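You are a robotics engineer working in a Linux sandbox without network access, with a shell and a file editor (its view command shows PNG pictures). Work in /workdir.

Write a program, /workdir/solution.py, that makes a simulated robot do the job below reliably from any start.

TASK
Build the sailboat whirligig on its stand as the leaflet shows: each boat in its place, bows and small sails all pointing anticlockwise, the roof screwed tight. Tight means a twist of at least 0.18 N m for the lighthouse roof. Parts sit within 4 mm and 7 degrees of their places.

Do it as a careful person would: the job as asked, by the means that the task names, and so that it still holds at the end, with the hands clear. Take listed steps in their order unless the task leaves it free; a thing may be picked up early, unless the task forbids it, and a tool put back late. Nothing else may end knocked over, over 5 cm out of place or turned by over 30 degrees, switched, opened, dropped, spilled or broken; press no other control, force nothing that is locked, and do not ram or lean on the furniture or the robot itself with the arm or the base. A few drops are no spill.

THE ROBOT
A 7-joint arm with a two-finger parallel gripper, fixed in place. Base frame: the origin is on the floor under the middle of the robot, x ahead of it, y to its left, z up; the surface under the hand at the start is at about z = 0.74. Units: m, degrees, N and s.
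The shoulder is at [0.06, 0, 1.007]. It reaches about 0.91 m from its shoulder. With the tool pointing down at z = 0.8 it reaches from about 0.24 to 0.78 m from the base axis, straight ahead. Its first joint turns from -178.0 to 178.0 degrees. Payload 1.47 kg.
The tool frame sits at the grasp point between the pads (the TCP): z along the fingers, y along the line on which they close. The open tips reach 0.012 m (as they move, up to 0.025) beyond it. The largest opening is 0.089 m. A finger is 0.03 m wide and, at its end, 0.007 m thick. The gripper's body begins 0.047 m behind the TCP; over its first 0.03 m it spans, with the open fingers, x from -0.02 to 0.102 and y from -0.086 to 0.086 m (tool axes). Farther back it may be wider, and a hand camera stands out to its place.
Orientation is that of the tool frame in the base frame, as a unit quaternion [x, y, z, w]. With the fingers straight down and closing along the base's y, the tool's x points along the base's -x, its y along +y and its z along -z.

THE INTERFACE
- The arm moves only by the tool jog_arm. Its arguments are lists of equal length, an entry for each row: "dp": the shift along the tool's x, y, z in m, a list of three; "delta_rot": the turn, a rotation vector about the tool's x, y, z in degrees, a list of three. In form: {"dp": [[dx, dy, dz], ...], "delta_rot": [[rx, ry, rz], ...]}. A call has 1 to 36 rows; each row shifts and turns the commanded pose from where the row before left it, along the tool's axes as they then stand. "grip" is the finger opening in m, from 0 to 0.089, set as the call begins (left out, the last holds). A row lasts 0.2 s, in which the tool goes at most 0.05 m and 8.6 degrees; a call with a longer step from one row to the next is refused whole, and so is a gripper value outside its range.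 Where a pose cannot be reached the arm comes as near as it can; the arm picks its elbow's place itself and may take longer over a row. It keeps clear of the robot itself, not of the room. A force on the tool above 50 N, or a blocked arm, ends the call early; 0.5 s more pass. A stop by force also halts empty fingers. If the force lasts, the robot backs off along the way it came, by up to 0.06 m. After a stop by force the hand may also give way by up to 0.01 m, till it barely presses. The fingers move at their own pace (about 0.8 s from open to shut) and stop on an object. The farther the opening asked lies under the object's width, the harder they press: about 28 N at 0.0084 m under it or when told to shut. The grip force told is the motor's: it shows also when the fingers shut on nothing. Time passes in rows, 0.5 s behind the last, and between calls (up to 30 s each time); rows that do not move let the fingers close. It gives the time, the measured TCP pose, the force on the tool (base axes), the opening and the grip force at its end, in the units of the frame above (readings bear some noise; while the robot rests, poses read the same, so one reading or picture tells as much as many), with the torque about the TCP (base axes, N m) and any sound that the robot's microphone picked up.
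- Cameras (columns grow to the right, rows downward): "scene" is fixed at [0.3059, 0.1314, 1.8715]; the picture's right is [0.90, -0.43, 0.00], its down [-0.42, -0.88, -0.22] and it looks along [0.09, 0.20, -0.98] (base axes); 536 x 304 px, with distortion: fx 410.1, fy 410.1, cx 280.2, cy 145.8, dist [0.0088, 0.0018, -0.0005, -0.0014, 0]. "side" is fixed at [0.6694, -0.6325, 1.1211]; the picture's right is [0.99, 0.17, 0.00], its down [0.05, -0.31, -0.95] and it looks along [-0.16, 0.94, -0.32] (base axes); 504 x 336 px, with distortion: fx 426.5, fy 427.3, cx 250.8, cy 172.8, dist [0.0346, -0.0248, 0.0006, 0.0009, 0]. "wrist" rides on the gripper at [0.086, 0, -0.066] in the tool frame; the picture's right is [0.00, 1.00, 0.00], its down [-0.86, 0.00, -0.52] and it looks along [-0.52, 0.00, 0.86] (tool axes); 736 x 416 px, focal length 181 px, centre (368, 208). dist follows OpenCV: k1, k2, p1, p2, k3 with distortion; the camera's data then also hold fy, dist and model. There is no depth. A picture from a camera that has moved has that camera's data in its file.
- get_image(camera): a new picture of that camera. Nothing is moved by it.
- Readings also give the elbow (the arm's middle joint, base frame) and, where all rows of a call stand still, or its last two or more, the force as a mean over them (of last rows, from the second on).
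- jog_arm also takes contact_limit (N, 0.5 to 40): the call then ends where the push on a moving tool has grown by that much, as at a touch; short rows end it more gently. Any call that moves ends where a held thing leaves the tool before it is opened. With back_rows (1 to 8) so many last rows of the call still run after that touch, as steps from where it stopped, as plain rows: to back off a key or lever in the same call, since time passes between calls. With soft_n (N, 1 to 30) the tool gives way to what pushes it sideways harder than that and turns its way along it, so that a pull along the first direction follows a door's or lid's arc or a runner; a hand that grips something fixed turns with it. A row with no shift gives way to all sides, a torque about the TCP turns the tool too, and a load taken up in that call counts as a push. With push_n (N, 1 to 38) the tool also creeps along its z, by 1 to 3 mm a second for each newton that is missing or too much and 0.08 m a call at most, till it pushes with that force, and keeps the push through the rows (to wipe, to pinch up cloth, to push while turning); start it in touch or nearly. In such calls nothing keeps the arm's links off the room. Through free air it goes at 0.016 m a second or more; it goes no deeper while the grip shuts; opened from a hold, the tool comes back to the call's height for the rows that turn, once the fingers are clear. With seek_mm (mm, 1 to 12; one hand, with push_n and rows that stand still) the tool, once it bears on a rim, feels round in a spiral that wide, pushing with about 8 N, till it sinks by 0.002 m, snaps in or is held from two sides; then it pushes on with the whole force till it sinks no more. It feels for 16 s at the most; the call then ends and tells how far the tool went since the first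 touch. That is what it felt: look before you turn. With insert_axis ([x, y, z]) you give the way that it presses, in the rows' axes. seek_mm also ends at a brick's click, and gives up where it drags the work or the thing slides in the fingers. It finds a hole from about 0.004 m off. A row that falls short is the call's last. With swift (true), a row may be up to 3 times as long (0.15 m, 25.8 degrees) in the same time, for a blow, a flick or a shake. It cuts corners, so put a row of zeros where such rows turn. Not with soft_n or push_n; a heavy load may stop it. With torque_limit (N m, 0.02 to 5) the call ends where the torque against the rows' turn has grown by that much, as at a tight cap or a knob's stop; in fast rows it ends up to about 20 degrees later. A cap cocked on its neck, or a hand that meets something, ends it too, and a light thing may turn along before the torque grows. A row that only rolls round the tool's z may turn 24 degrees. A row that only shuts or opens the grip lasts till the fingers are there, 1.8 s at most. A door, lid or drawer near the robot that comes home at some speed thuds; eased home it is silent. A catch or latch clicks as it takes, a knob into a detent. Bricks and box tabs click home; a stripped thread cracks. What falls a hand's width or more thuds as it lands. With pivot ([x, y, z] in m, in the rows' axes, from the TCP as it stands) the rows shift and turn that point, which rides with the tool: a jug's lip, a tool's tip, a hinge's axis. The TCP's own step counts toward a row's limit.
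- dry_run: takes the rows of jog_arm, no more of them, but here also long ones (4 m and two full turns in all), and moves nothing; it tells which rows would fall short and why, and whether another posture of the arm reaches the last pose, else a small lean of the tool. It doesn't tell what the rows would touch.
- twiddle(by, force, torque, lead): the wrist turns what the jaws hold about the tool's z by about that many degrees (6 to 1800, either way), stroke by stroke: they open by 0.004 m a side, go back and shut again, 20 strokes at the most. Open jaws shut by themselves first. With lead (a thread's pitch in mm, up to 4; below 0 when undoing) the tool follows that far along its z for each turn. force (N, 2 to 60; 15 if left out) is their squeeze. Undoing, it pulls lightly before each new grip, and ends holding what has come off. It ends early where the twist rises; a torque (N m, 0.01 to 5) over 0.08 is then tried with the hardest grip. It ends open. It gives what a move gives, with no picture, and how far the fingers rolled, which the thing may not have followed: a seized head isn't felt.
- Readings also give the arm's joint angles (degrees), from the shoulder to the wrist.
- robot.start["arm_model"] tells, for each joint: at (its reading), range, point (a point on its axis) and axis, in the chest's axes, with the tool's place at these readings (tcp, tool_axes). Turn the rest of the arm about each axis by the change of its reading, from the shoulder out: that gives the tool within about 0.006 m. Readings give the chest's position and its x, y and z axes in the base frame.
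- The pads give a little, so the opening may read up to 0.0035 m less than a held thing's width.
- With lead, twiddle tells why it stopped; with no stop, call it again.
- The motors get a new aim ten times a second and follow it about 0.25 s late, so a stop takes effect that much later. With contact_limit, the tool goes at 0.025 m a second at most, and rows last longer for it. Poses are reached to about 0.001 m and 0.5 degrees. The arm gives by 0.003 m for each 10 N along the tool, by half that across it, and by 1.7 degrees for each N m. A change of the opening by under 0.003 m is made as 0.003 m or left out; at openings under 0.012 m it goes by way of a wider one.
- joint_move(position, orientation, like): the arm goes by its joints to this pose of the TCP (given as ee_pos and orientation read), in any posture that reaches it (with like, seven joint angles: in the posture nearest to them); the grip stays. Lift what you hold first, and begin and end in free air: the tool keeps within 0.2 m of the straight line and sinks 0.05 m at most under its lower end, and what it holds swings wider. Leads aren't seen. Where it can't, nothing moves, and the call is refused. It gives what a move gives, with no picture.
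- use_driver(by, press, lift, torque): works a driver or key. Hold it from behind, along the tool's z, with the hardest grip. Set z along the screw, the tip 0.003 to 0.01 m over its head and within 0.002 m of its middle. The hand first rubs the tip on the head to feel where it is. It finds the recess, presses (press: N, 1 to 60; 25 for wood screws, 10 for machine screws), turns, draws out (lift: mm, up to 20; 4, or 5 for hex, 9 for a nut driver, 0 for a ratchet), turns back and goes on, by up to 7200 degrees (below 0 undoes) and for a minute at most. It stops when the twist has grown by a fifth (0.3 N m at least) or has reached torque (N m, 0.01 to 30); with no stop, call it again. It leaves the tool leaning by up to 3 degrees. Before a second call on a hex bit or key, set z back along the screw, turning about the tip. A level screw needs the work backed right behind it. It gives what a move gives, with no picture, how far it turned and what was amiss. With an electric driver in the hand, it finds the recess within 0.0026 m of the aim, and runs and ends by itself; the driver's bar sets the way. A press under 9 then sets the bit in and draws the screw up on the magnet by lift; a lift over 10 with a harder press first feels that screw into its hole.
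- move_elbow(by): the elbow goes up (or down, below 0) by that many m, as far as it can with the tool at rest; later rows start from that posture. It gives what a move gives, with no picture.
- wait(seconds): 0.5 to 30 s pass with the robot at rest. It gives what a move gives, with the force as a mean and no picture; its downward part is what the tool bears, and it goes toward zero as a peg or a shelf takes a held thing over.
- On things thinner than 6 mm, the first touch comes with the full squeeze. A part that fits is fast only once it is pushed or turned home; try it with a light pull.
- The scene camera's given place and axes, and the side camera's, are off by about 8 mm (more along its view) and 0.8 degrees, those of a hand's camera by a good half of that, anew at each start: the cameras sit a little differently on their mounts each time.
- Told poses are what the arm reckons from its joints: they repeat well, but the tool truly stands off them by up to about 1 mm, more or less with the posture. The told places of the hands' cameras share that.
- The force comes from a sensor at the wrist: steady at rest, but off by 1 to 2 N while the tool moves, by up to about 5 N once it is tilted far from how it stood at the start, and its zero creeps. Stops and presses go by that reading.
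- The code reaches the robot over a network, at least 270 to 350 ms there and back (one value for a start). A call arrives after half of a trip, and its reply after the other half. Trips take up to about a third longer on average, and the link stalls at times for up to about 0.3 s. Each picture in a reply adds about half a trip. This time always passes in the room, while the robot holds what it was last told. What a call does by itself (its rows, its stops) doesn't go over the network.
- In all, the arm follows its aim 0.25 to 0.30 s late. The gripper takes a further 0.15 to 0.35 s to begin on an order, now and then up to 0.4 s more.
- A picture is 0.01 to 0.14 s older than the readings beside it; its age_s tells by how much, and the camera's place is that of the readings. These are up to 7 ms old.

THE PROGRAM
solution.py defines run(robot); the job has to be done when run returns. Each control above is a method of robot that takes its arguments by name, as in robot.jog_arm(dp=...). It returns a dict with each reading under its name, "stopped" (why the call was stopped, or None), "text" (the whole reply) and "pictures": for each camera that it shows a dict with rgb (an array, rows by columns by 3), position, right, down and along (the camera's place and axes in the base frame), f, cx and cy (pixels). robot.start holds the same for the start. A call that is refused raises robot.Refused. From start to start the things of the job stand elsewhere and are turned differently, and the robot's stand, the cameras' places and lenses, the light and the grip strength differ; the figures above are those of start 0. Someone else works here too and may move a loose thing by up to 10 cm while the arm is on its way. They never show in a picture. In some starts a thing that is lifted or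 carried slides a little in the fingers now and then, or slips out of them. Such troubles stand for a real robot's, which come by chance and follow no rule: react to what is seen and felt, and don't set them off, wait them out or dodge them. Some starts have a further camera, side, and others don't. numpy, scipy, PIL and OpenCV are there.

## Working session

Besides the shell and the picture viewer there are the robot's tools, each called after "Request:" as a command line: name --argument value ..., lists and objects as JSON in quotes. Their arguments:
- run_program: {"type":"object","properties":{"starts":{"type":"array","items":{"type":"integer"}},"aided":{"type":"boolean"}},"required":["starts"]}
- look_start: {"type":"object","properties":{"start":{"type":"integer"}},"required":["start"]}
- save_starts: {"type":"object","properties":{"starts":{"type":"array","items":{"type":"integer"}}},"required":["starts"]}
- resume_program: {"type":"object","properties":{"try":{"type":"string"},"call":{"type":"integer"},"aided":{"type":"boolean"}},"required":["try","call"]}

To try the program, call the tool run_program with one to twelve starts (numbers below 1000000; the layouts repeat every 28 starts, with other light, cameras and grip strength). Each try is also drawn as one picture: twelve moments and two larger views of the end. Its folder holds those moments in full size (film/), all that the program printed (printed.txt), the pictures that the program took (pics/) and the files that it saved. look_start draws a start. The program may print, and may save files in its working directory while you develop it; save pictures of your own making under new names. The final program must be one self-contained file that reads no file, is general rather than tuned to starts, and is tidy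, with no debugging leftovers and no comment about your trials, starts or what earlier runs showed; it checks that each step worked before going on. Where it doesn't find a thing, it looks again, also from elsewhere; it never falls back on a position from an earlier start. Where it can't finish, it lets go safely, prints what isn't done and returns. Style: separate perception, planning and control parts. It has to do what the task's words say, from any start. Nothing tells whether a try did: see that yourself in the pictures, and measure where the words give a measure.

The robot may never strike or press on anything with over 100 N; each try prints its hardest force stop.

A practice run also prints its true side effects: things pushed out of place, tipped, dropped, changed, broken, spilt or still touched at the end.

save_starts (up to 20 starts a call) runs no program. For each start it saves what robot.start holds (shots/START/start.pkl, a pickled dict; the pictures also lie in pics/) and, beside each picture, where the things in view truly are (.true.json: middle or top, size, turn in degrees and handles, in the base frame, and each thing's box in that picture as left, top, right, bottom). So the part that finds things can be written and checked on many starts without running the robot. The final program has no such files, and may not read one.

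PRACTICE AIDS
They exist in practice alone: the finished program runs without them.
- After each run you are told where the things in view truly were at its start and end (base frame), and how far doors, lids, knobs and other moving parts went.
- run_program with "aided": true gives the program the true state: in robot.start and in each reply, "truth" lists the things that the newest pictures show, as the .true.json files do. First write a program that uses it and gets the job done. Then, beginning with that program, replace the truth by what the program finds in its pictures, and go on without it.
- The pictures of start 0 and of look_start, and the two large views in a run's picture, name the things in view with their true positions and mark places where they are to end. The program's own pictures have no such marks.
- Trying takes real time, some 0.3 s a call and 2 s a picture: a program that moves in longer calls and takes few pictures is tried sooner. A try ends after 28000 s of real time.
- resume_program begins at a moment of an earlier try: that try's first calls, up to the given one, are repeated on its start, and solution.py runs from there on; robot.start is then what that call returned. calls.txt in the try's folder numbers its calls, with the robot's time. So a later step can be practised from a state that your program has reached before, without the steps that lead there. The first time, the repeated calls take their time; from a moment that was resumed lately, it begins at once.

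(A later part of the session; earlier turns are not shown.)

View /workdir/v/a.png

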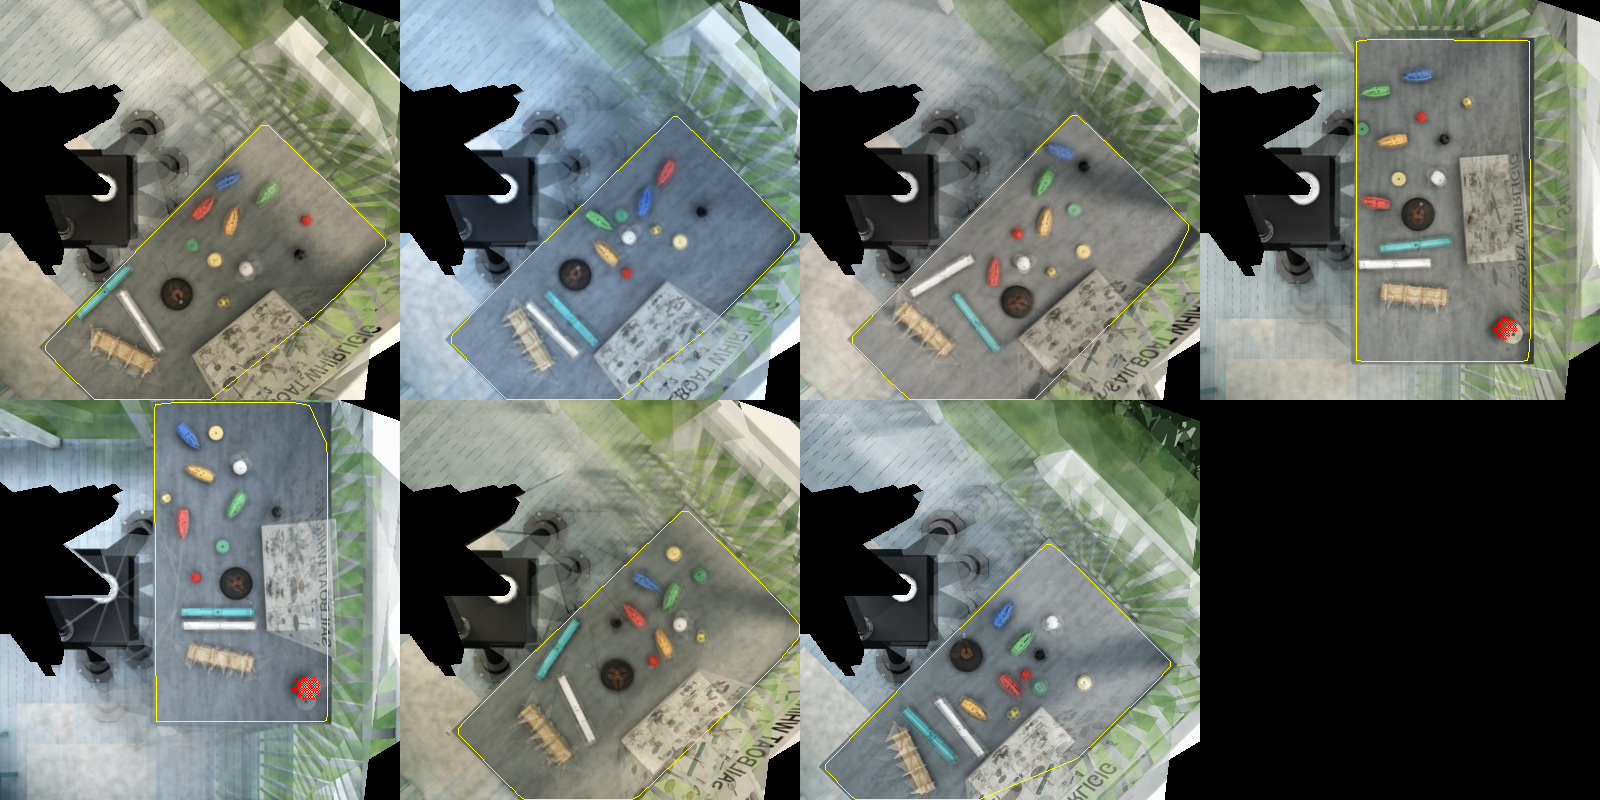

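```bash
cd /workdir && wc -l src/*.py && cat src/00_head.py src/10_models.py src/15_kinds.py
```

```text
  109 src/00_head.py
  223 src/10_models.py
   55 src/15_kinds.py
  210 src/20_fit.py
  276 src/30_find.py
   61 src/40_kin.py
  190 src/45_plan.py
 1124 total
"""Builds the sailboat whirligig.

The file has five parts: geometry, models of the kit and of the hand, perception,
planning, control, and at the end the job itself. Lengths are in metres, angles in
degrees, and poses are 4 x 4 matrices in the robot's base frame unless noted.
"""
from dataclasses import dataclass
from functools import cached_property, lru_cache
from itertools import islice, product

import cv2
import numpy as np
from scipy.spatial import ConvexHull
from scipy.spatial.transform import Rotation

MM = 0.001
TABLE_Z = 0.74
SHOULDER = np.array([0.06, 0.0, 1.007])
UP = np.array([0.0, 0.0, 1.0])


class Trouble(Exception):
    """A step did not work; the message says what was seen or felt."""


# ======================================================================================
# Geometry
# ======================================================================================

def make_pose(rotation, position):
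    pose = np.eye(4)
    pose[:3, :3], pose[:3, 3] = rotation, position
    return pose


def shift(x=0.0, y=0.0, z=0.0):
    return make_pose(np.eye(3), (x, y, z))


def turn(axis, degrees):
    i, j = {"x": (1, 2), "y": (2, 0), "z": (0, 1)}[axis]
    cos, sin = np.cos(np.radians(degrees)), np.sin(np.radians(degrees))
    pose = np.eye(4)
    pose[i, i], pose[i, j], pose[j, i], pose[j, j] = cos, -sin, sin, cos
    return pose


def twist(vector):
    """The pose for a rotation vector (radians) followed by a shift."""
    return make_pose(Rotation.from_rotvec(vector[:3]).as_matrix(), vector[3:])


def inverse(pose):
    return make_pose(pose[:3, :3].T, -pose[:3, :3].T @ pose[:3, 3])


def about(point, motion):
    """A motion carried out about a point instead of the origin."""
    return shift(*point) @ motion @ shift(*-np.asarray(point))


def apply(pose, points):
    return np.asarray(points) @ pose[:3, :3].T + pose[:3, 3]


def unit(vectors):
    return vectors / np.maximum(np.linalg.norm(vectors, axis=-1, keepdims=True), 1e-12)


def wrap(degrees):
    return (degrees + 180.0) % 360.0 - 180.0


def heading(pose):
    return np.degrees(np.arctan2(pose[1, 0], pose[0, 0]))


def tilt_of(pose):
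    return np.degrees(np.arccos(np.clip(pose[2, 2], -1.0, 1.0)))


def rotation_between(first, second):
    """The rotation vector (degrees, axes of first) that leads from first to second."""
    return Rotation.from_matrix(first[:3, :3].T @ second[:3, :3]).as_rotvec(degrees=True)


def gap(first, second):
    """Distance between the origins of two poses, seen from above."""
    return np.linalg.norm(first[:2, 3] - second[:2, 3])


def bearing(point):
    return np.degrees(np.arctan2(point[1] - SHOULDER[1], point[0] - SHOULDER[0]))


def radius(point):
    return np.hypot(point[0] - SHOULDER[0], point[1] - SHOULDER[1])


def polar(direction, distance, z):
    """A pose at a bearing and distance from the shoulder, its x axis pointing outward."""
    return shift(*SHOULDER[:2], z) @ turn("z", direction) @ shift(distance)


def upright(x, y, z, yaw=0.0):
    return shift(x, y, z) @ turn("z", yaw)


FINGERS_DOWN = turn("x", 180)


# ======================================================================================
# Models of the kit and of the hand (dimensions in millimetres)
# ======================================================================================

class Shape:
    """A rigid thing: the edges a camera sees, convex solids, and points on its surface."""

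    def __init__(self):
        self.points = np.zeros((0, 3))
        self.tangents = np.zeros((0, 3))
        self.weights = np.zeros(0)
        self.cones = []
        self.solids = []
        self.corners = []

    def _add(self, points, tangents, weight):
        self.points = np.vstack([self.points, points * MM])
        self.tangents = np.vstack([self.tangents, tangents])
        self.weights = np.append(self.weights, np.full(len(points), weight))

    def line(self, corners, weight=1.0, spacing=3.0):
        corners = np.array(corners, float)
        for start, end in zip(corners, corners[1:]):
            count = max(1, round(np.linalg.norm(end - start) / spacing))
            along = (np.arange(count)[:, None] + 1.0) / (count + 1)
            self._add(start + along * (end - start), np.tile(unit(end - start), (count, 1)), weight)
        return self

    def loop(self, outline, z, weight=1.0, spacing=3.0):
        return self.line([(x, y, z) for x, y in outline + outline[:1]], weight, spacing)

    def ring(self, r, z, x=0.0, weight=1.0):
        angle = np.linspace(0, 2 * np.pi, int(np.clip(2 * r, 16, 80)), endpoint=False)
        cos, sin, zero = np.cos(angle), np.sin(angle), 0 * angle
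        self._add(np.c_[x + r * cos, r * sin, z + zero], np.c_[-sin, cos, zero], weight)
        return self

    def solid(self, corners):
        corners = np.array(corners, float) * MM
        planes = np.unique(ConvexHull(corners).equations.round(7), axis=0)
        self.solids.append(planes)
        self.corners.append(corners)
        return self

    def prism(self, outline, bottom, top):
        return self.solid([(x, y, z) for x, y in outline for z in (bottom, top)])

    def cone(self, r0, z0, r1, z1, x=0.0, weight=1.0):
        """A truncated cone; its outline in a picture depends on where the camera is."""
        self.cones.append((np.array([r0, z0, r1, z1, x]) * MM, weight))
        angle = np.linspace(0, 2 * np.pi, 24 if r0 > 6 else 8, endpoint=False)
        return self.solid([(x + r * np.cos(a), r * np.sin(a), z)
                           for r, z in ((r0, z0), (r1, z1)) for a in angle])

    @cached_property
    def boxes(self):
        """The low and the high corner of a box round each solid."""
        return np.array([(corners.min(0), corners.max(0)) for corners in self.corners])

    @cached_property
    def middle(self):
        return (self.boxes[:, 0].min(0) + self.boxes[:, 1].max(0)) / 2

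    @cached_property
    def extent(self):
        return np.linalg.norm(np.vstack(self.corners) - self.middle, axis=1).max()

    @cached_property
    def skin(self):
        """Points on the surface, some millimetres apart."""
        points, spacing = list(self.corners), max(5 * MM, self.extent / 20)
        for planes, (low, high) in zip(self.solids, self.boxes):
            counts = np.ceil((high - low) / spacing).astype(int) + 1
            grid = np.stack(np.meshgrid(*map(np.linspace, low, high, counts)), -1).reshape(-1, 3)
            depth = (grid @ planes[:, :3].T + planes[:, 3]).max(1)
            points.append(grid[(depth < 0.3 * MM) & (depth > -0.8 * spacing)])
        return np.vstack(points)

    def edges_from(self, eye):
        """Edge points, their directions and weights, for a camera at eye (own frame)."""
        found = [(self.points, self.tangents, self.weights)]
        for (r0, z0, r1, z1, x), weight in self.cones:
            away = np.hypot(eye[0] - x, eye[1])
            cosine = (r0 + (r1 - r0) * (eye[2] - z0) / (z1 - z0)) / max(away, 1e-6)
            if abs(cosine) > 0.97 or weight == 0:
                continue
            count = int(np.clip((z1 - z0) / (3 * MM), 2, 24))
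            along = (np.arange(count)[:, None] + 0.5) / count
            for side in (-1, 1):
                angle = np.arctan2(eye[1], eye[0] - x) + side * np.arccos(cosine)
                out = np.array([np.cos(angle), np.sin(angle), 0.0])
                low, high = r0 * out + (x, 0, z0), r1 * out + (x, 0, z1)
                found.append((low + along * (high - low), np.tile(unit(high - low), (count, 1)),
                              np.full(count, weight)))
        return [np.concatenate(column) for column in zip(*found)]

    def hides(self, points, eye, margin):
        """Which points (own frame) lie behind this shape, grown by margin, seen from eye."""
        hidden = np.zeros(len(points), bool)
        if np.all(np.linalg.norm(np.cross(unit(points - eye), self.middle - eye), axis=1)
                  > self.extent + margin):
            return hidden
        for planes in self.solids:
            outside = points @ planes[:, :3].T + planes[:, 3] - margin
            rate = (eye - points) @ planes[:, :3].T
            crossing = -outside / np.where(np.abs(rate) < 1e-12, 1e-12, rate)
            enter = np.where(rate < 0, crossing, 0.0).max(1)
            leave = np.where(rate >= 0, crossing, 1.0).min(1)
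            hidden |= np.maximum(enter, 0.0) < np.minimum(leave, 1.0)
        return hidden


def rectangle(x0, x1, half_width):
    return [(x0, -half_width), (x1, -half_width), (x1, half_width), (x0, half_width)]


def circle(r):
    return [(r * np.cos(a), r * np.sin(a)) for a in np.linspace(0, 2 * np.pi, 32, endpoint=False)]


HULL_OUTLINE = [(-45, -12.5), (-21, -18), (15, -18), (44, -12), (67.5, 0),
                (44, 12), (15, 18), (-21, 18), (-45, 12.5)]
SAIL_PANELS = [([(-11.7, 0), (11.7, 0), (11.7, 14), (-11.7, 14)], 2.5),    # tab
               ([(-16, 14), (16, 14), (16, 22), (-16, 22)], 2.5),          # shoulder
               ([(-3.5, 22), (3.5, 22), (3.5, 128), (-3.5, 128)], 2.5),    # mast
               ([(-60, 24), (-3.5, 22), (-3.5, 114.5)], 2.0),              # mainsail
               ([(3.5, 22), (36, 24), (3.5, 92.5)], 2.0),                  # small sail
               ([(-3.5, 116), (-3.5, 127), (-22.5, 121.5)], 1.5)]          # flag
SLOT_PLACES = (-105, -35, 35, 105)


def drilled_cone(foot, top, height):
    shape = Shape().cone(foot, 0, top, height).ring(top, height).ring(4.5, height, weight=2)
    return shape.ring(foot, 0, weight=0.3)


def roof_shape():
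    shape = Shape().cone(20, 0, 20, 10).cone(20, 10, 3, 28).cone(5, 32, 2.5, 39)
    return shape.ring(20, 10).ring(20, 0, weight=0.3).ring(2.5, 39).ring(5, 32, weight=0.5)


def stand_shape():
    shape = Shape().cone(65, 0, 65, 12, weight=0.3).cone(20, 12, 20, 40, weight=0.3)
    shape.cone(4, 40, 4, 186).ring(3, 188, weight=2)
    return shape.ring(65, 12, weight=0.5).ring(20, 40)


def arm_shape(notch_on_top):
    shape = Shape()
    for end in (-1, 1):
        shape.prism(rectangle(14.5 * end, 140 * end, 14), 0, 18)
        shape.line([(14.5 * end, -14, 18), (140 * end, -14, 18), (140 * end, 14, 18),
                    (14.5 * end, 14, 18)], spacing=4)
        shape.cone(4, 18, 4, 33, x=122 * end).ring(4, 33, x=122 * end)
        if notch_on_top:
            shape.line([(14.5 * end, -14, 18), (14.5 * end, 14, 18)], weight=0.5)
        shape.line([(-14.5, 14 * end, 9 if notch_on_top else 18),
                    (14.5, 14 * end, 9 if notch_on_top else 18)])
    bottom, top = (0, 9) if notch_on_top else (9, 18)
    return shape.prism(rectangle(-14.5, 14.5, 14), bottom, top).ring(4.5, top, weight=2)


def hull_shape():
    shape = Shape().prism(HULL_OUTLINE, 0, 24).loop(HULL_OUTLINE, 24, weight=0.6)
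    return shape.ring(5, 24, weight=2).loop(rectangle(13.8, 38.2, 3.2), 24, weight=2, spacing=2)


def sail_shape():
    shape = Shape()
    for outline, half_thickness in SAIL_PANELS:
        shape.solid([(x, y, z) for x, z in outline for y in (-half_thickness, half_thickness)])
        for y in (-half_thickness, half_thickness):
            shape.line([(x, y, z) for x, z in outline + outline[:1]], spacing=4)
        for x, z in outline:
            shape.line([(x, -half_thickness, z), (x, half_thickness, z)], spacing=1.2)
    return shape


def rack_shape():
    shape = Shape().prism(rectangle(-130, 130, 30), 0, 20).loop(rectangle(-130, 130, 30), 20, spacing=5)
    for x in SLOT_PLACES:
        shape.loop(rectangle(x - 3.1, x + 3.1, 12.2), 20, weight=0.5)
    return shape


def leaflet_shape():
    face = [(0, -210, 2), (0, 210, 2), (150, 210, 265), (150, -210, 265)]
    shape = Shape().solid(face + [(x, y, 0) for x in (0, 190) for y in (-210, 210)])
    return shape.line(face + face[:1], spacing=10)


def fingertip(opening):
    """How far the tips reach beyond the TCP: the fingers ride on a linkage."""
    return -0.0299 + np.sqrt(0.055 ** 2 - (opening / 2 - 0.009) ** 2)


def hand_boxes(opening):
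    """The hand as boxes (low and high corner, tool frame); the first two are the tips."""
    half, tip = opening / 2 / MM, fingertip(opening) / MM
    boxes = []
    for x, thick, z0, z1 in ((15, 7, tip - 17, tip), (16, 11, tip - 38, tip - 17),
                             (16, 19, tip - 52, tip - 38), (16, 36, tip - 70, tip - 52)):
        boxes += [((-x, half, z0), (x, half + thick, z1)), ((-x, -half - thick, z0), (x, -half, z1))]
    knuckle = min(half + 56, 87)
    boxes += [((-12, -knuckle, -100), (12, knuckle, tip - 62)),
              ((-28, -54, -75), (28, 54, -47)),
              ((-39, -54, -175), (39, 54, -75)),
              ((-63, -22, -120), (-30, 22, -78)),
              ((70, -18, -100), (108, 18, -58)),
              ((30, -8, -130), (80, 8, -85)),
              ((-50, -50, -290), (50, 50, -175))]
    return np.array(boxes) * MM


@lru_cache(maxsize=None)
def hand_shape(opening_mm):
    """The fingers and the palm, which hide things from the hand camera."""
    shape = Shape()
    for low, high in hand_boxes(opening_mm * MM)[:10]:
        shape.solid(list(product(*zip(low / MM, high / MM))))
    return shape


@dataclass(frozen=True, eq=False)
class Grip:
    """A way to pinch a part: the jaws close along the frame's y, the tips reach down to its origin."""
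    frame: np.ndarray
    width: float
    cost: float = 0.0


@dataclass(frozen=True, eq=False)
class Kind:
    """A sort of thing.

    symmetry is the turn about its z axis that leaves it alike (0: any turn), and slant is
    how far the hand may lean when it fits the part.
    """
    name: str
    shape: Shape
    colour: str
    symmetry: int = 360
    grips: tuple = ()
    slant: float = 0.0


def across(width, height, x=0.0, cost=0.0):
    return Grip(shift(x * MM, 0, height * MM), width * MM, cost)


def round_part(name, shape, colour, width, height, slant=10):
    return Kind(name, shape, colour, 0, (across(width, height),), slant)


STAND = Kind("stand", stand_shape(), "black", 0)
RACK = Kind("rack", rack_shape(), "wood", 180)
LEAFLET = Kind("leaflet", leaflet_shape(), "print")
BRASS_DISC = round_part("brass disc", drilled_cone(28, 28, 8), "brass", 56, 2)
TEAL_ARM = Kind("teal arm", arm_shape(True), "teal", 180, (across(28, 2),), 10)
WHITE_ARM = Kind("white arm", arm_shape(False), "white", 180, (across(28, 2),), 10)
WHITE_TOWER = round_part("white tower piece", drilled_cone(26, 22, 45), "white", 46.5, 28)
BLACK_TOWER = round_part("black tower piece", drilled_cone(22, 17, 35), "black", 39, 18)
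GALLERY = round_part("gallery disc", drilled_cone(27, 27, 9), "sea green", 54, 2)
LANTERN = round_part("lantern bead", drilled_cone(15, 15, 22), "yellow", 30, 5)
ROOF = round_part("roof", roof_shape(), "red", 40, 2, slant=0)
HULLS = [Kind(colour + " hull", hull_shape(), colour, 360, (across(36, 8),), 35)
         for colour in ("red", "blue", "orange", "green")]
SAIL = Kind("sail", sail_shape(), "canvas", 360,
            (across(5, 76), across(5, 88, cost=1), Grip(shift(-9.5 * MM, 0, 113 * MM) @ turn("z", 90), 26 * MM, 6)), 45)

RACK_SLOTS = [shift(x * MM, 0, 6 * MM) @ turn("z", 90) for x in SLOT_PLACES]
ROD_TIP = 188 * MM
STACK = [(BRASS_DISC, 40), (TEAL_ARM, 48), (WHITE_ARM, 48), (WHITE_TOWER, 66), (BLACK_TOWER, 111),
         (GALLERY, 146), (LANTERN, 155), (ROOF, 177)]
PEG_SEAT = shift(122 * MM, 0, 13 * MM) @ turn("z", 90)
SLOT_SEAT = shift(26 * MM, 0, 10 * MM)
```

```bash
cd /workdir && cat src/20_fit.py
```

```text
# ======================================================================================
# Perception
# ======================================================================================

CAMERA_MOUNT = shift(0.0865, 0, -0.067) @ turn("y", -31.16) @ turn("z", 90)

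# How far a fit may turn a body (degrees) and shift it (mm) about and along x, y and z.
ON_TABLE = (0, 0, 5, 8, 8, 0)

# Hue range (degrees), then the saturations and brightnesses (table = 1) at which a match
# is nil and full.
COLOURS = {
    "table": (None, (0.16, 0.08), (0.4, 0.6)),
    "white": (None, (0.33, 0.25), (1.1, 2.1)),
    "canvas": (None, (0.45, 0.35), (1.1, 1.8)),
    "black": (None, (9, 8), (0.95, 0.35)),
    "red": ((-12, 16), (0.25, 0.35), (0.4, 0.6)),
    "orange": ((20, 45), (0.24, 0.32), (0.8, 1.1)),
    "wood": ((18, 45), (0.11, 0.19), (0.8, 1.1)),
    "brass": ((24, 56), (0.1, 0.18), (0.6, 0.8)),
    "yellow": ((35, 62), (0.12, 0.2), (0.7, 1.0)),
    "green": ((95, 128), (0.09, 0.17), (0.5, 0.7)),
    "sea green": ((127, 160), (0.07, 0.15), (0.5, 0.7)),
    "teal": ((163, 198), (0.14, 0.22), (0.5, 0.7)),
    "blue": ((205, 236), (0.2, 0.3), (0.5, 0.7)),
}


@dataclass(eq=False)
class Body:
    """A thing and its pose; while it is held, the pose is given in the tool frame."""
    kind: Kind
    pose: np.ndarray
    held: bool = False

    @property
    def shape(self):
        return self.kind.shape

    @property
    def middle(self):
        return apply(self.pose, self.shape.middle)

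    def pose_in(self, view):
        return view.tool @ self.pose if self.held else self.pose


class HandCamera:
    """How the camera truly sits, relative to its told pose, and how it shows the table's grey."""

    def __init__(self):
        self.error = np.zeros(6)
        self.correction = np.eye(4)
        self.grey = np.full(3, 110, np.float32)


def ramp(values, nil, full):
    return np.clip((values - nil) / (full - nil), 0, 1)


class View:
    """One picture of the hand camera."""

    def __init__(self, picture, camera, opening):
        axes = np.column_stack([picture["right"], picture["down"], picture["along"]])
        self.told = make_pose(Rotation.from_matrix(axes).as_matrix(), picture["position"])
        self.tool = self.told @ inverse(CAMERA_MOUNT)
        self.camera, self.hand = camera, hand_shape(round(opening / MM))
        self.focal = picture["f"]
        self.centre = np.array([picture["cx"], picture["cy"]]) - 0.5
        self.image = cv2.GaussianBlur(np.asarray(picture["rgb"], np.float32), (0, 0), 0.6)
        self.size = np.array(self.image.shape[1::-1])

    @property
    def pose(self):
        return self.told @ self.camera.correction

    def project(self, points):
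        local = apply(inverse(self.pose), points)
        return self.centre + self.focal * local[..., :2] / np.maximum(local[..., 2:], 1e-3)

    def sample(self, pixels, image):
        return cv2.remap(image, np.asarray(pixels, np.float32), None, cv2.INTER_LINEAR)

    @cached_property
    def tints(self):
        return cv2.split(cv2.cvtColor(self.image / self.camera.grey, cv2.COLOR_RGB2HSV))

    def likeness(self, colour):
        """For each pixel, how well it matches one of the COLOURS (or print), from 0 to 1."""
        if colour == "print":
            shade = np.log(self.image.mean(2) + 8)
            return ramp(cv2.GaussianBlur(abs(shade - cv2.GaussianBlur(shade, (0, 0), 2)), (0, 0), 2), 0.02, 0.04)
        hues, saturations, brightnesses = COLOURS[colour]
        hue, saturation, brightness = self.tints
        match = ramp(saturation, *saturations) * ramp(brightness, *brightnesses)
        if hues:
            match *= ramp(abs(wrap(hue - sum(hues) / 2)) - (hues[1] - hues[0]) / 2, 4, -4)
        return match

    def silhouette(self, shape, pose, grow=0):
        """The pixels that a shape covers, grown (or shrunk) by some pixels."""
        mask = np.zeros(self.image.shape[:2], np.uint8)
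        for corners in shape.corners:
            if apply(inverse(self.pose) @ pose, corners)[:, 2].max() > 0.02:
                pixels = np.clip(self.project(apply(pose, corners)), -5e4, 5e4)
                cv2.fillConvexPoly(mask, cv2.convexHull((8 * pixels).round().astype(np.int32)), 1, shift=3)
        kernel = np.ones((2 * abs(grow) + 1,) * 2, np.uint8)
        return (cv2.dilate if grow > 0 else cv2.erode)(mask, kernel) > 0

    @cached_property
    def hand_pixels(self):
        return self.silhouette(self.hand, self.tool, 5)

    @cached_property
    def steepness(self):
        """For each pixel, the cosine between its ray and the plumb line."""
        pixels = np.dstack(np.meshgrid(*map(np.arange, self.size)))
        rays = unit(np.dstack([pixels - self.centre, np.full(pixels.shape[:2], self.focal)]))
        return np.maximum(-rays @ self.told[2, :3], 0).astype(np.float32)

    def free_of(self, others):
        """The pixels that show neither the hand nor any of the others."""
        covered = self.hand_pixels.copy()
        for body in others:
            covered |= self.silhouette(body.shape, body.pose_in(self), 1)
        return ~covered

    def sees(self, points, others=()):
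        """Which points are in the picture and hidden neither by the hand nor by others."""
        pixels, eye = self.project(points), self.pose[:3, 3]
        seen = ((pixels > 4) & (pixels < self.size - 5)).all(-1)
        for shape, pose in [(self.hand, self.tool)] + [(b.shape, b.pose_in(self)) for b in others]:
            back = inverse(pose)
            seen[seen] = ~shape.hides(apply(back, points[seen]), apply(back, eye), 1.2 * MM)
        return seen

    def edges_of(self, body, others=()):
        """The visible edge points of a body: places, pixels, pixel normals and weights."""
        pose = body.pose_in(self)
        eye = apply(inverse(pose), self.pose[:3, 3])
        points, tangents, weights = body.shape.edges_from(eye)
        seen = ~body.shape.hides(points, eye, -0.25 * MM)
        points, tangents = apply(pose, points), tangents @ pose[:3, :3].T
        seen[seen] = self.sees(points[seen], [b for b in others if b is not body])
        points, pixels = points[seen], self.project(points[seen])
        along = unit(self.project(points + 0.5 * MM * tangents[seen]) - pixels)
        return points, pixels, along[:, ::-1] * (1, -1), weights[seen]

    def find_edges(self, pixels, normals, reach):
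        """For each pixel, the offset along its normal to the likeliest edge, and how distinct that is."""
        steps = np.arange(-reach - 2.0, reach + 2.01, 0.5)
        profile = self.sample(pixels[:, None] + steps[:, None] * normals[:, None], self.image)
        slope = np.linalg.norm(profile[:, 2:] - profile[:, :-2], axis=2)
        before, middle, after = slope[:, :-2], slope[:, 1:-1], slope[:, 2:]
        merit = np.sqrt(middle) * np.exp(-0.5 * (steps[2:-2] / (0.6 * reach)) ** 2)
        merit *= (middle >= before) & (middle > after)
        pick = np.arange(len(pixels)), merit.argmax(1)
        bend = np.minimum(before[pick] - 2 * middle[pick] + after[pick], -1e-6)
        offset = steps[2:-2][pick[1]] + np.clip(0.25 * (before[pick] - after[pick]) / bend, -0.5, 0.5)
        return offset, np.clip((middle[pick] - 2.0) / 10.0, 0.0, 1.0) * (merit[pick] > 0)


def fit(bodies, views, others=(), play=ON_TABLE, reaches=(4, 3, 2, 1.5, 1.5), calibrate=False):
    """Moves the bodies (and the camera's mount) until their edges lie on those in the views."""
    camera, everything = views[0].camera, list(bodies) + [b for b in others if b not in bodies]
    play = np.tile(np.r_[np.radians(play[:3]), np.array(play[3:]) * MM], len(bodies))
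    play = np.r_[play, np.r_[np.radians([0.8] * 3), [6 * MM] * 3] * calibrate]
    free, moved = play > 0, np.r_[np.zeros(6 * len(bodies)), camera.error]
    for reach in reaches:
        rows, offsets, weights = [np.zeros((0, len(play)))], [np.zeros(0)], [np.zeros(0)]
        for view, (index, body) in product(views, enumerate(bodies)):
            points, pixels, normals, weight = view.edges_of(body, everything)
            if len(points) < 5:
                continue
            offset, distinct = view.find_edges(pixels, normals, reach)
            local = apply(inverse(view.pose), points)
            pull = np.c_[normals, -(normals * local[:, :2]).sum(1) / local[:, 2]] * view.focal / local[:, 2:]
            frame = (view.tool if body.held else np.eye(4)) @ shift(*body.middle)
            own_pull = pull @ view.pose[:3, :3].T @ frame[:3, :3]
            row = np.zeros((len(points), len(play)))
            row[:, 6 * index:6 * index + 6] = np.c_[np.cross(apply(inverse(frame), points), own_pull), own_pull]
            row[:, -6:] = -np.c_[np.cross(local, pull), pull]
            rows.append(row)
            offsets.append(offset)
            weights.append(weight * distinct)
        rows, offsets, weights = np.vstack(rows)[:, free], np.concatenate(offsets), np.concatenate(weights)
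        step, stiffness = np.zeros(len(play)), 1 / play[free] ** 2
        for scale in (0.6, 0.4, 0.3, 0.3):
            trust = weights / (1 + ((offsets - rows @ step[free]) / (scale * reach)) ** 2) ** 2
            step[free] = np.linalg.solve(rows.T * trust @ rows + np.diag(stiffness),
                                         rows.T @ (trust * offsets) - stiffness * moved[free])
        moved += step
        camera.error, camera.correction = moved[-6:].copy(), twist(moved[-6:])
        for index, body in enumerate(bodies):
            body.pose = about(body.middle, twist(step[6 * index:6 * index + 6])) @ body.pose


def support(body, views, others=()):
    """The share of a body's visible edges that the views bear out (0 if too few are visible)."""
    agreed = total = 0.0
    for view in views:
        points, pixels, normals, weight = view.edges_of(body, others)
        if len(points) >= 5:
            offset, distinct = view.find_edges(pixels, normals, 1.5)
            agreed += (weight * distinct * np.exp(-0.5 * (offset / 0.8) ** 2)).sum()
            total += weight.sum()
    return agreed / max(total, 15.0)
```

```bash
cd /workdir && cat src/30_find.py
```

```text
def colour_match(body, views, others=()):
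    """How much more of its colour the views show within a body's outline than round it."""
    sums, others = np.zeros(4), [other for other in others if other is not body]
    for view in views:
        free, likeness = view.free_of(others), view.likeness(body.kind.colour)
        inside, near, wide = (view.silhouette(body.shape, body.pose_in(view), grow) & free for grow in (0, 2, 5))
        sums += likeness[inside].sum(), inside.sum(), likeness[wide & ~near].sum(), (wide & ~near).sum()
    return sums[0] / max(sums[1], 30) - 0.6 * sums[2] / max(sums[3], 30)


def evidence(body, views, others=()):
    """How well edges and colour bear a body out: about 0.7 where it is, 0.3 where it isn't."""
    return (support(body, views, others) + colour_match(body, views, others)) / 2


def nearest_views(views, body, count=3):
    """The views that show most of a body's edges from closest by."""
    def merit(view):
        return len(view.edges_of(body)[0]) / np.linalg.norm(view.pose[:3, 3] - body.middle) ** 2
    return sorted(views, key=merit, reverse=True)[:count]


class Map:
    """A square of the table seen from above, pieced together from several views."""

    def __init__(self, views, others, centre, half_side, cell=3 * MM):
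        steps = np.arange(-half_side, half_side, cell)
        self.places = np.stack(np.meshgrid(centre[0] + steps, centre[1] + steps), -1)
        self.cell, self.views = cell, []
        for view in views:
            weight = view.free_of(others) * view.steepness ** 5 / (view.pose[2, 3] - TABLE_Z) ** 2
            self.views.append((view, np.float32(weight[..., None])))

    def blend(self, height, layers_of):
        """Lays image layers onto the plane at a height; the last layer tells what was seen at all."""
        plane = shift(*self.places[0, 0], TABLE_Z + height) @ np.diag([self.cell, self.cell, 1, 1])
        total = 0.0
        for view, weight in self.views:
            lens = np.array([[view.focal, 0, view.centre[0]], [0, view.focal, view.centre[1]], [0, 0, 1]])
            homography = lens @ (inverse(view.pose) @ plane)[:3, [0, 1, 3]]
            total = total + cv2.warpPerspective(np.dstack([layers_of(view) * weight, weight]), homography,
                                                self.places.shape[:2], flags=cv2.WARP_INVERSE_MAP + cv2.INTER_LINEAR)
        return total / (total[..., -1:] + 1e-3)

    def colours(self, height, *names):
        return self.blend(height, lambda view: np.dstack([view.likeness(name) for name in names]))

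    def stamp(self, solids, pose, half_side):
        """Which cells of a square round the origin the solids cover, seen from above."""
        half = int(half_side / self.cell)
        covered = np.zeros((2 * half + 1,) * 2, np.uint8)
        for corners in solids:
            cells = half + apply(pose, corners)[:, :2] / self.cell
            cv2.fillConvexPoly(covered, cv2.convexHull((8 * cells).round().astype(np.int32)), 1, shift=3)
        return covered

    def matches(self, colour, height, template, yaws, count):
        """The best poses for a template, which gives for a yaw the cells within and round a thing."""
        own, table, _ = cv2.split(self.colours(height, colour, "table"))
        best, best_yaw = np.full(own.shape, -1.0), np.zeros(own.shape)
        for yaw in yaws:
            score = sum(cv2.filter2D(layer, -1, np.float32(cells / cells.sum()), borderType=cv2.BORDER_CONSTANT)
                        for layer, cells in zip((own, 0.7 * (table - own)), template(yaw)))
            best_yaw[score > best], best = yaw, np.maximum(score, best)
        for _ in range(count):
            index = np.unravel_index(best.argmax(), best.shape)
            if best[index] > 0.75:
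                yield best[index], upright(*self.places[index], TABLE_Z, best_yaw[index])
            best[np.linalg.norm(self.places - self.places[index], axis=2) < 0.02] = -1

    def likely_poses(self, kind, rest):
        """Where a thing may lie in one of its rest poses."""
        rest = shift(*-apply(rest, kind.shape.middle)[:2]) @ rest
        base = max(kind.shape.corners, key=lambda corners: np.ptp(apply(rest, corners)[:, :2], axis=0).prod())

        def template(yaw):
            inside = self.stamp(kind.shape.corners, turn("z", yaw) @ rest, kind.shape.extent + 0.02)
            away = cv2.distanceTransform(1 - inside, cv2.DIST_L2, 3) * self.cell
            return inside, (away > 3.5 * MM) & (away < 13 * MM)

        span = kind.symmetry if abs(rest[2, 2]) > 0.99 else 360
        yaws = np.arange(0, span, np.clip(0.6 / kind.shape.extent, 4, 15)) if span else [0.0]
        height = apply(rest, base)[:, 2].max() * (0.3 if kind.colour == "black" else 0.7)   # black tops shine
        for score, place in self.matches(kind.colour, height, template, yaws, 4):
            for yaw in (0, 180) if span == 360 else (0,):
                yield score, place @ turn("z", yaw) @ rest

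    def leaflet_poses(self):
        """Where the leaflet may stand: a strip of print with the table before and beside it."""
        def strip(yaw, x0, x1, y0, y1):
            return self.stamp([np.array(list(product((x0, x1), (y0, y1), [0]))) * MM], turn("z", yaw), 0.27)

        def template(yaw):
            sides = strip(yaw, -30, 30, 225, 255) + strip(yaw, -30, 30, -255, -225)
            return strip(yaw, -8, 60, -215, 215), strip(yaw, -32, -14, -215, 215) + 3 * sides

        return self.matches("print", 0.0, template, np.arange(-90, 120, 3), 5)


def table_grey(views):
    """The colour that the views show most often before the robot: that of the table."""
    layers = Map(views, [], (0.5, 0.05), 0.45, 6 * MM).blend(0, lambda view: view.image)
    colours = np.log(layers[layers[..., 3] > 0.9, :3] + 1)
    grey = np.median(colours, axis=0)
    for _ in range(10):
        weights = np.exp(-0.5 * (((colours - grey).mean(1) / 0.2) ** 2 + ((colours - grey).std(1) / 0.03) ** 2))
        grey = weights @ colours / weights.sum()
    return np.exp(grey).astype(np.float32)


def best_fit(body, starts, views, others=(), play=ON_TABLE, reaches=(4, 3, 2, 1.5)):
    """Fits a body from several starting poses and leaves it at the best; gives its support."""
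    best = -1.0, body.pose
    for start in starts:
        body.pose = start
        fit([body], views, others, play, reaches)
        best = max(best, (support(body, views, others), body.pose), key=lambda item: item[0])
    body.pose = best[1]
    return best[0]


def ring_round(pose, distance):
    return [shift(*(turn("z", angle) @ shift(distance))[:3, 3]) @ pose for angle in range(0, 360, 60)]


def search(kind, views, others, centre, half_side):
    """Looks for a thing on the table round a point; gives the best match, or None."""
    area = Map(views, others, centre, half_side, np.clip(kind.shape.extent / 30, 3 * MM, 6 * MM))
    best = 0.0, None
    for score, pose in area.leaflet_poses() if kind is LEAFLET else area.likely_poses(kind, np.eye(4)):
        body = Body(kind, pose)
        close = nearest_views(views, body)
        edges = best_fit(body, [pose], close, others, reaches=(6, 4, 3, 2, 1.5))
        if edges < 0.55 and kind.symmetry == 0:
            edges = best_fit(body, [body.pose] + ring_round(pose, 9 * MM), close, others)
        merit = score + 2 * edges + colour_match(body, close, others)
        if merit > max(best[0], 2.3):
            best = merit, body
    return best[1]


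class Scene:
    """What is known to be where."""

    WORKSPACE = (0.45, 0.05), 0.8
    SEARCH_ORDER = [STAND, TEAL_ARM, *HULLS, RACK, WHITE_ARM, LEAFLET, BRASS_DISC, GALLERY, WHITE_TOWER,
                    ROOF, LANTERN, BLACK_TOWER]

    def __init__(self):
        self.bodies = []
        self.mounted = []
        self.table = np.zeros((0, 2), np.float32)
        self.clutter = np.zeros((0, 3))

    def the(self, kind):
        return next((body for body in self.bodies if body.kind is kind), None)

    def loose(self, kind):
        return [body for body in self.bodies if body.kind is kind and body not in self.mounted]

    @property
    def held(self):
        return next((body for body in self.bodies if body.held), None)

    def without(self, *bodies):
        return [body for body in self.bodies if body not in bodies]

    def missing(self):
        lacking = [kind for kind in self.SEARCH_ORDER if not self.the(kind)]
        return lacking + [SAIL] * (len(HULLS) - sum(body.kind is SAIL for body in self.bodies))

    def take_stock(self, views):
        """Looks for everything that isn't known yet."""
        for kind in self.missing():
            body = self.racked_sail(views) if kind is SAIL else search(kind, views, self.bodies, *self.WORKSPACE)
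            if body:
                self.bodies.append(body)

    def racked_sail(self, views):
        """A sail in a slot of the rack that isn't known to be taken, or None."""
        rack = self.the(RACK)
        for slot in RACK_SLOTS if rack else ():
            sail = Body(SAIL, rack.pose @ slot)
            if all(gap(sail.pose, other.pose) > 0.03 for other in self.loose(SAIL)):
                if self.sight_sail(sail, nearest_views(views, sail, 4)):
                    return sail
        return None

    def sight_sail(self, sail, views):
        """Fits an upright sail, whichever way it points."""
        rated = []
        for pose in (sail.pose, sail.pose @ turn("z", 180)):
            best_fit(sail, [pose], views, self.bodies, (0, 0, 2, 3, 3, 0))
            rated.append((evidence(sail, views, self.bodies), sail.pose))
        merit, sail.pose = max(rated, key=lambda item: item[0])
        return merit > 0.42

    def map_table(self, views):
        """Finds the table's outline, and what lies on it that is no part of the kit."""
        area = Map(views, self.bodies, *self.WORKSPACE, 5 * MM)
        grey, printed, seen = cv2.split(area.colours(0.0, "table", "print"))
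        known = np.zeros(seen.shape, np.uint8)
        for body in self.bodies:
            cells = (apply(body.pose, np.vstack(body.shape.corners))[:, :2] - area.places[0, 0]) / area.cell
            cv2.fillConvexPoly(known, cv2.convexHull(cells.round().astype(np.int32)), 1)
        bare = cv2.morphologyEx(np.uint8((grey > 0.6) & (printed < 0.5)), cv2.MORPH_OPEN, np.ones((5, 5)))
        labels = cv2.connectedComponents(bare)[1]
        top = labels == np.bincount(labels[labels > 0]).argmax()
        self.table = cv2.convexHull(area.places[top].astype(np.float32))[:, 0]
        odd = (grey < 0.5) & (seen > 0.9) & (cv2.dilate(known, np.ones((9, 9))) == 0)
        odd = cv2.morphologyEx(np.uint8(odd), cv2.MORPH_OPEN, np.ones((5, 5)))[::2, ::2] > 0
        self.clutter = np.array([(x, y, TABLE_Z + z) for x, y in area.places[::2, ::2][odd]
                                 if self.inland((x, y)) > 0.03 for z in (0.02, 0.05, 0.08)]).reshape(-1, 3)

    def inland(self, point):
        """How far a point lies within the table's edge."""
        return cv2.pointPolygonTest(self.table, (float(point[0]), float(point[1])), True)

    def sight(self, body, views):
        """Finds a thing that lay on the table again, near where it was; tells whether it did."""
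        if body.kind is SAIL:
            return self.sight_sail(body, views)
        others = self.without(body)
        again = Body(body.kind, body.pose)
        fit([again], views, others, reaches=(6, 4, 3, 2, 1.5))
        found = [again, search(body.kind, views, others, body.middle, 0.13 + body.shape.extent)]
        merit, best = max(((evidence(match, views, others) + 0.03 * (match is again), match)
                           for match in found if match), key=lambda item: item[0])
        if merit > 0.45:
            body.pose = nearest_twin(best.kind, best.pose, body.pose)
        return merit > 0.45

    def sight_stand(self, views):
        """Finds the stand again, and takes what is mounted on it along."""
        stand = self.the(STAND)
        before = stand.pose
        if best_fit(stand, [before], views, self.bodies) < 0.45:
            stand.pose = before
            if not self.sight(stand, views):
                return False
        stand.pose = upright(*stand.pose[:3, 3], heading(before))
        for body in self.mounted:
            body.pose = stand.pose @ inverse(before) @ body.pose
        return True

    def sight_cross(self, views, span=12):
        """Finds how far the arms have turned on the rod, and takes the boats along."""
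        stand, teal = self.the(STAND), self.the(TEAL_ARM)
        before = heading(teal.pose)
        starts = [teal.pose @ turn("z", yaw) for yaw in np.arange(-span, span + 1, 3)]
        merit = best_fit(teal, starts, views, self.bodies, (0, 0, 3, 0, 0, 0))
        turned = about(stand.pose[:3, 3], turn("z", heading(teal.pose) - before))
        for body in [stand] + self.mounted:
            if body is not teal:
                body.pose = turned @ body.pose
        if self.the(WHITE_ARM) in self.mounted:
            fit([self.the(WHITE_ARM)], views, self.bodies, (0, 0, 2, 0, 0, 0))
        return merit > 0.4

    def sight_mounted(self, body, seat, views):
        """Checks that a part sits on its seat; gives how far above it is seen, or None if it isn't."""
        starts = [shift(z=rise * MM) @ seat for rise in (0, 5, 10, 15)]
        best_fit(body, starts, views, self.bodies, (1, 1, 2, 0.3, 0.3, 3))
        seen = evidence(body, views, self.bodies) > 0.4
        return body.pose[2, 3] - seat[2, 3] if seen else None


def twins(kind, pose, step=15):
    """The poses in which a thing looks the same."""
    return [pose @ turn("z", yaw) for yaw in range(0, 360, kind.symmetry or step)]


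def nearest_twin(kind, pose, model):
    return min(twins(kind, pose, 1), key=lambda twin: -np.trace(twin[:3, :3].T @ model[:3, :3]))
```

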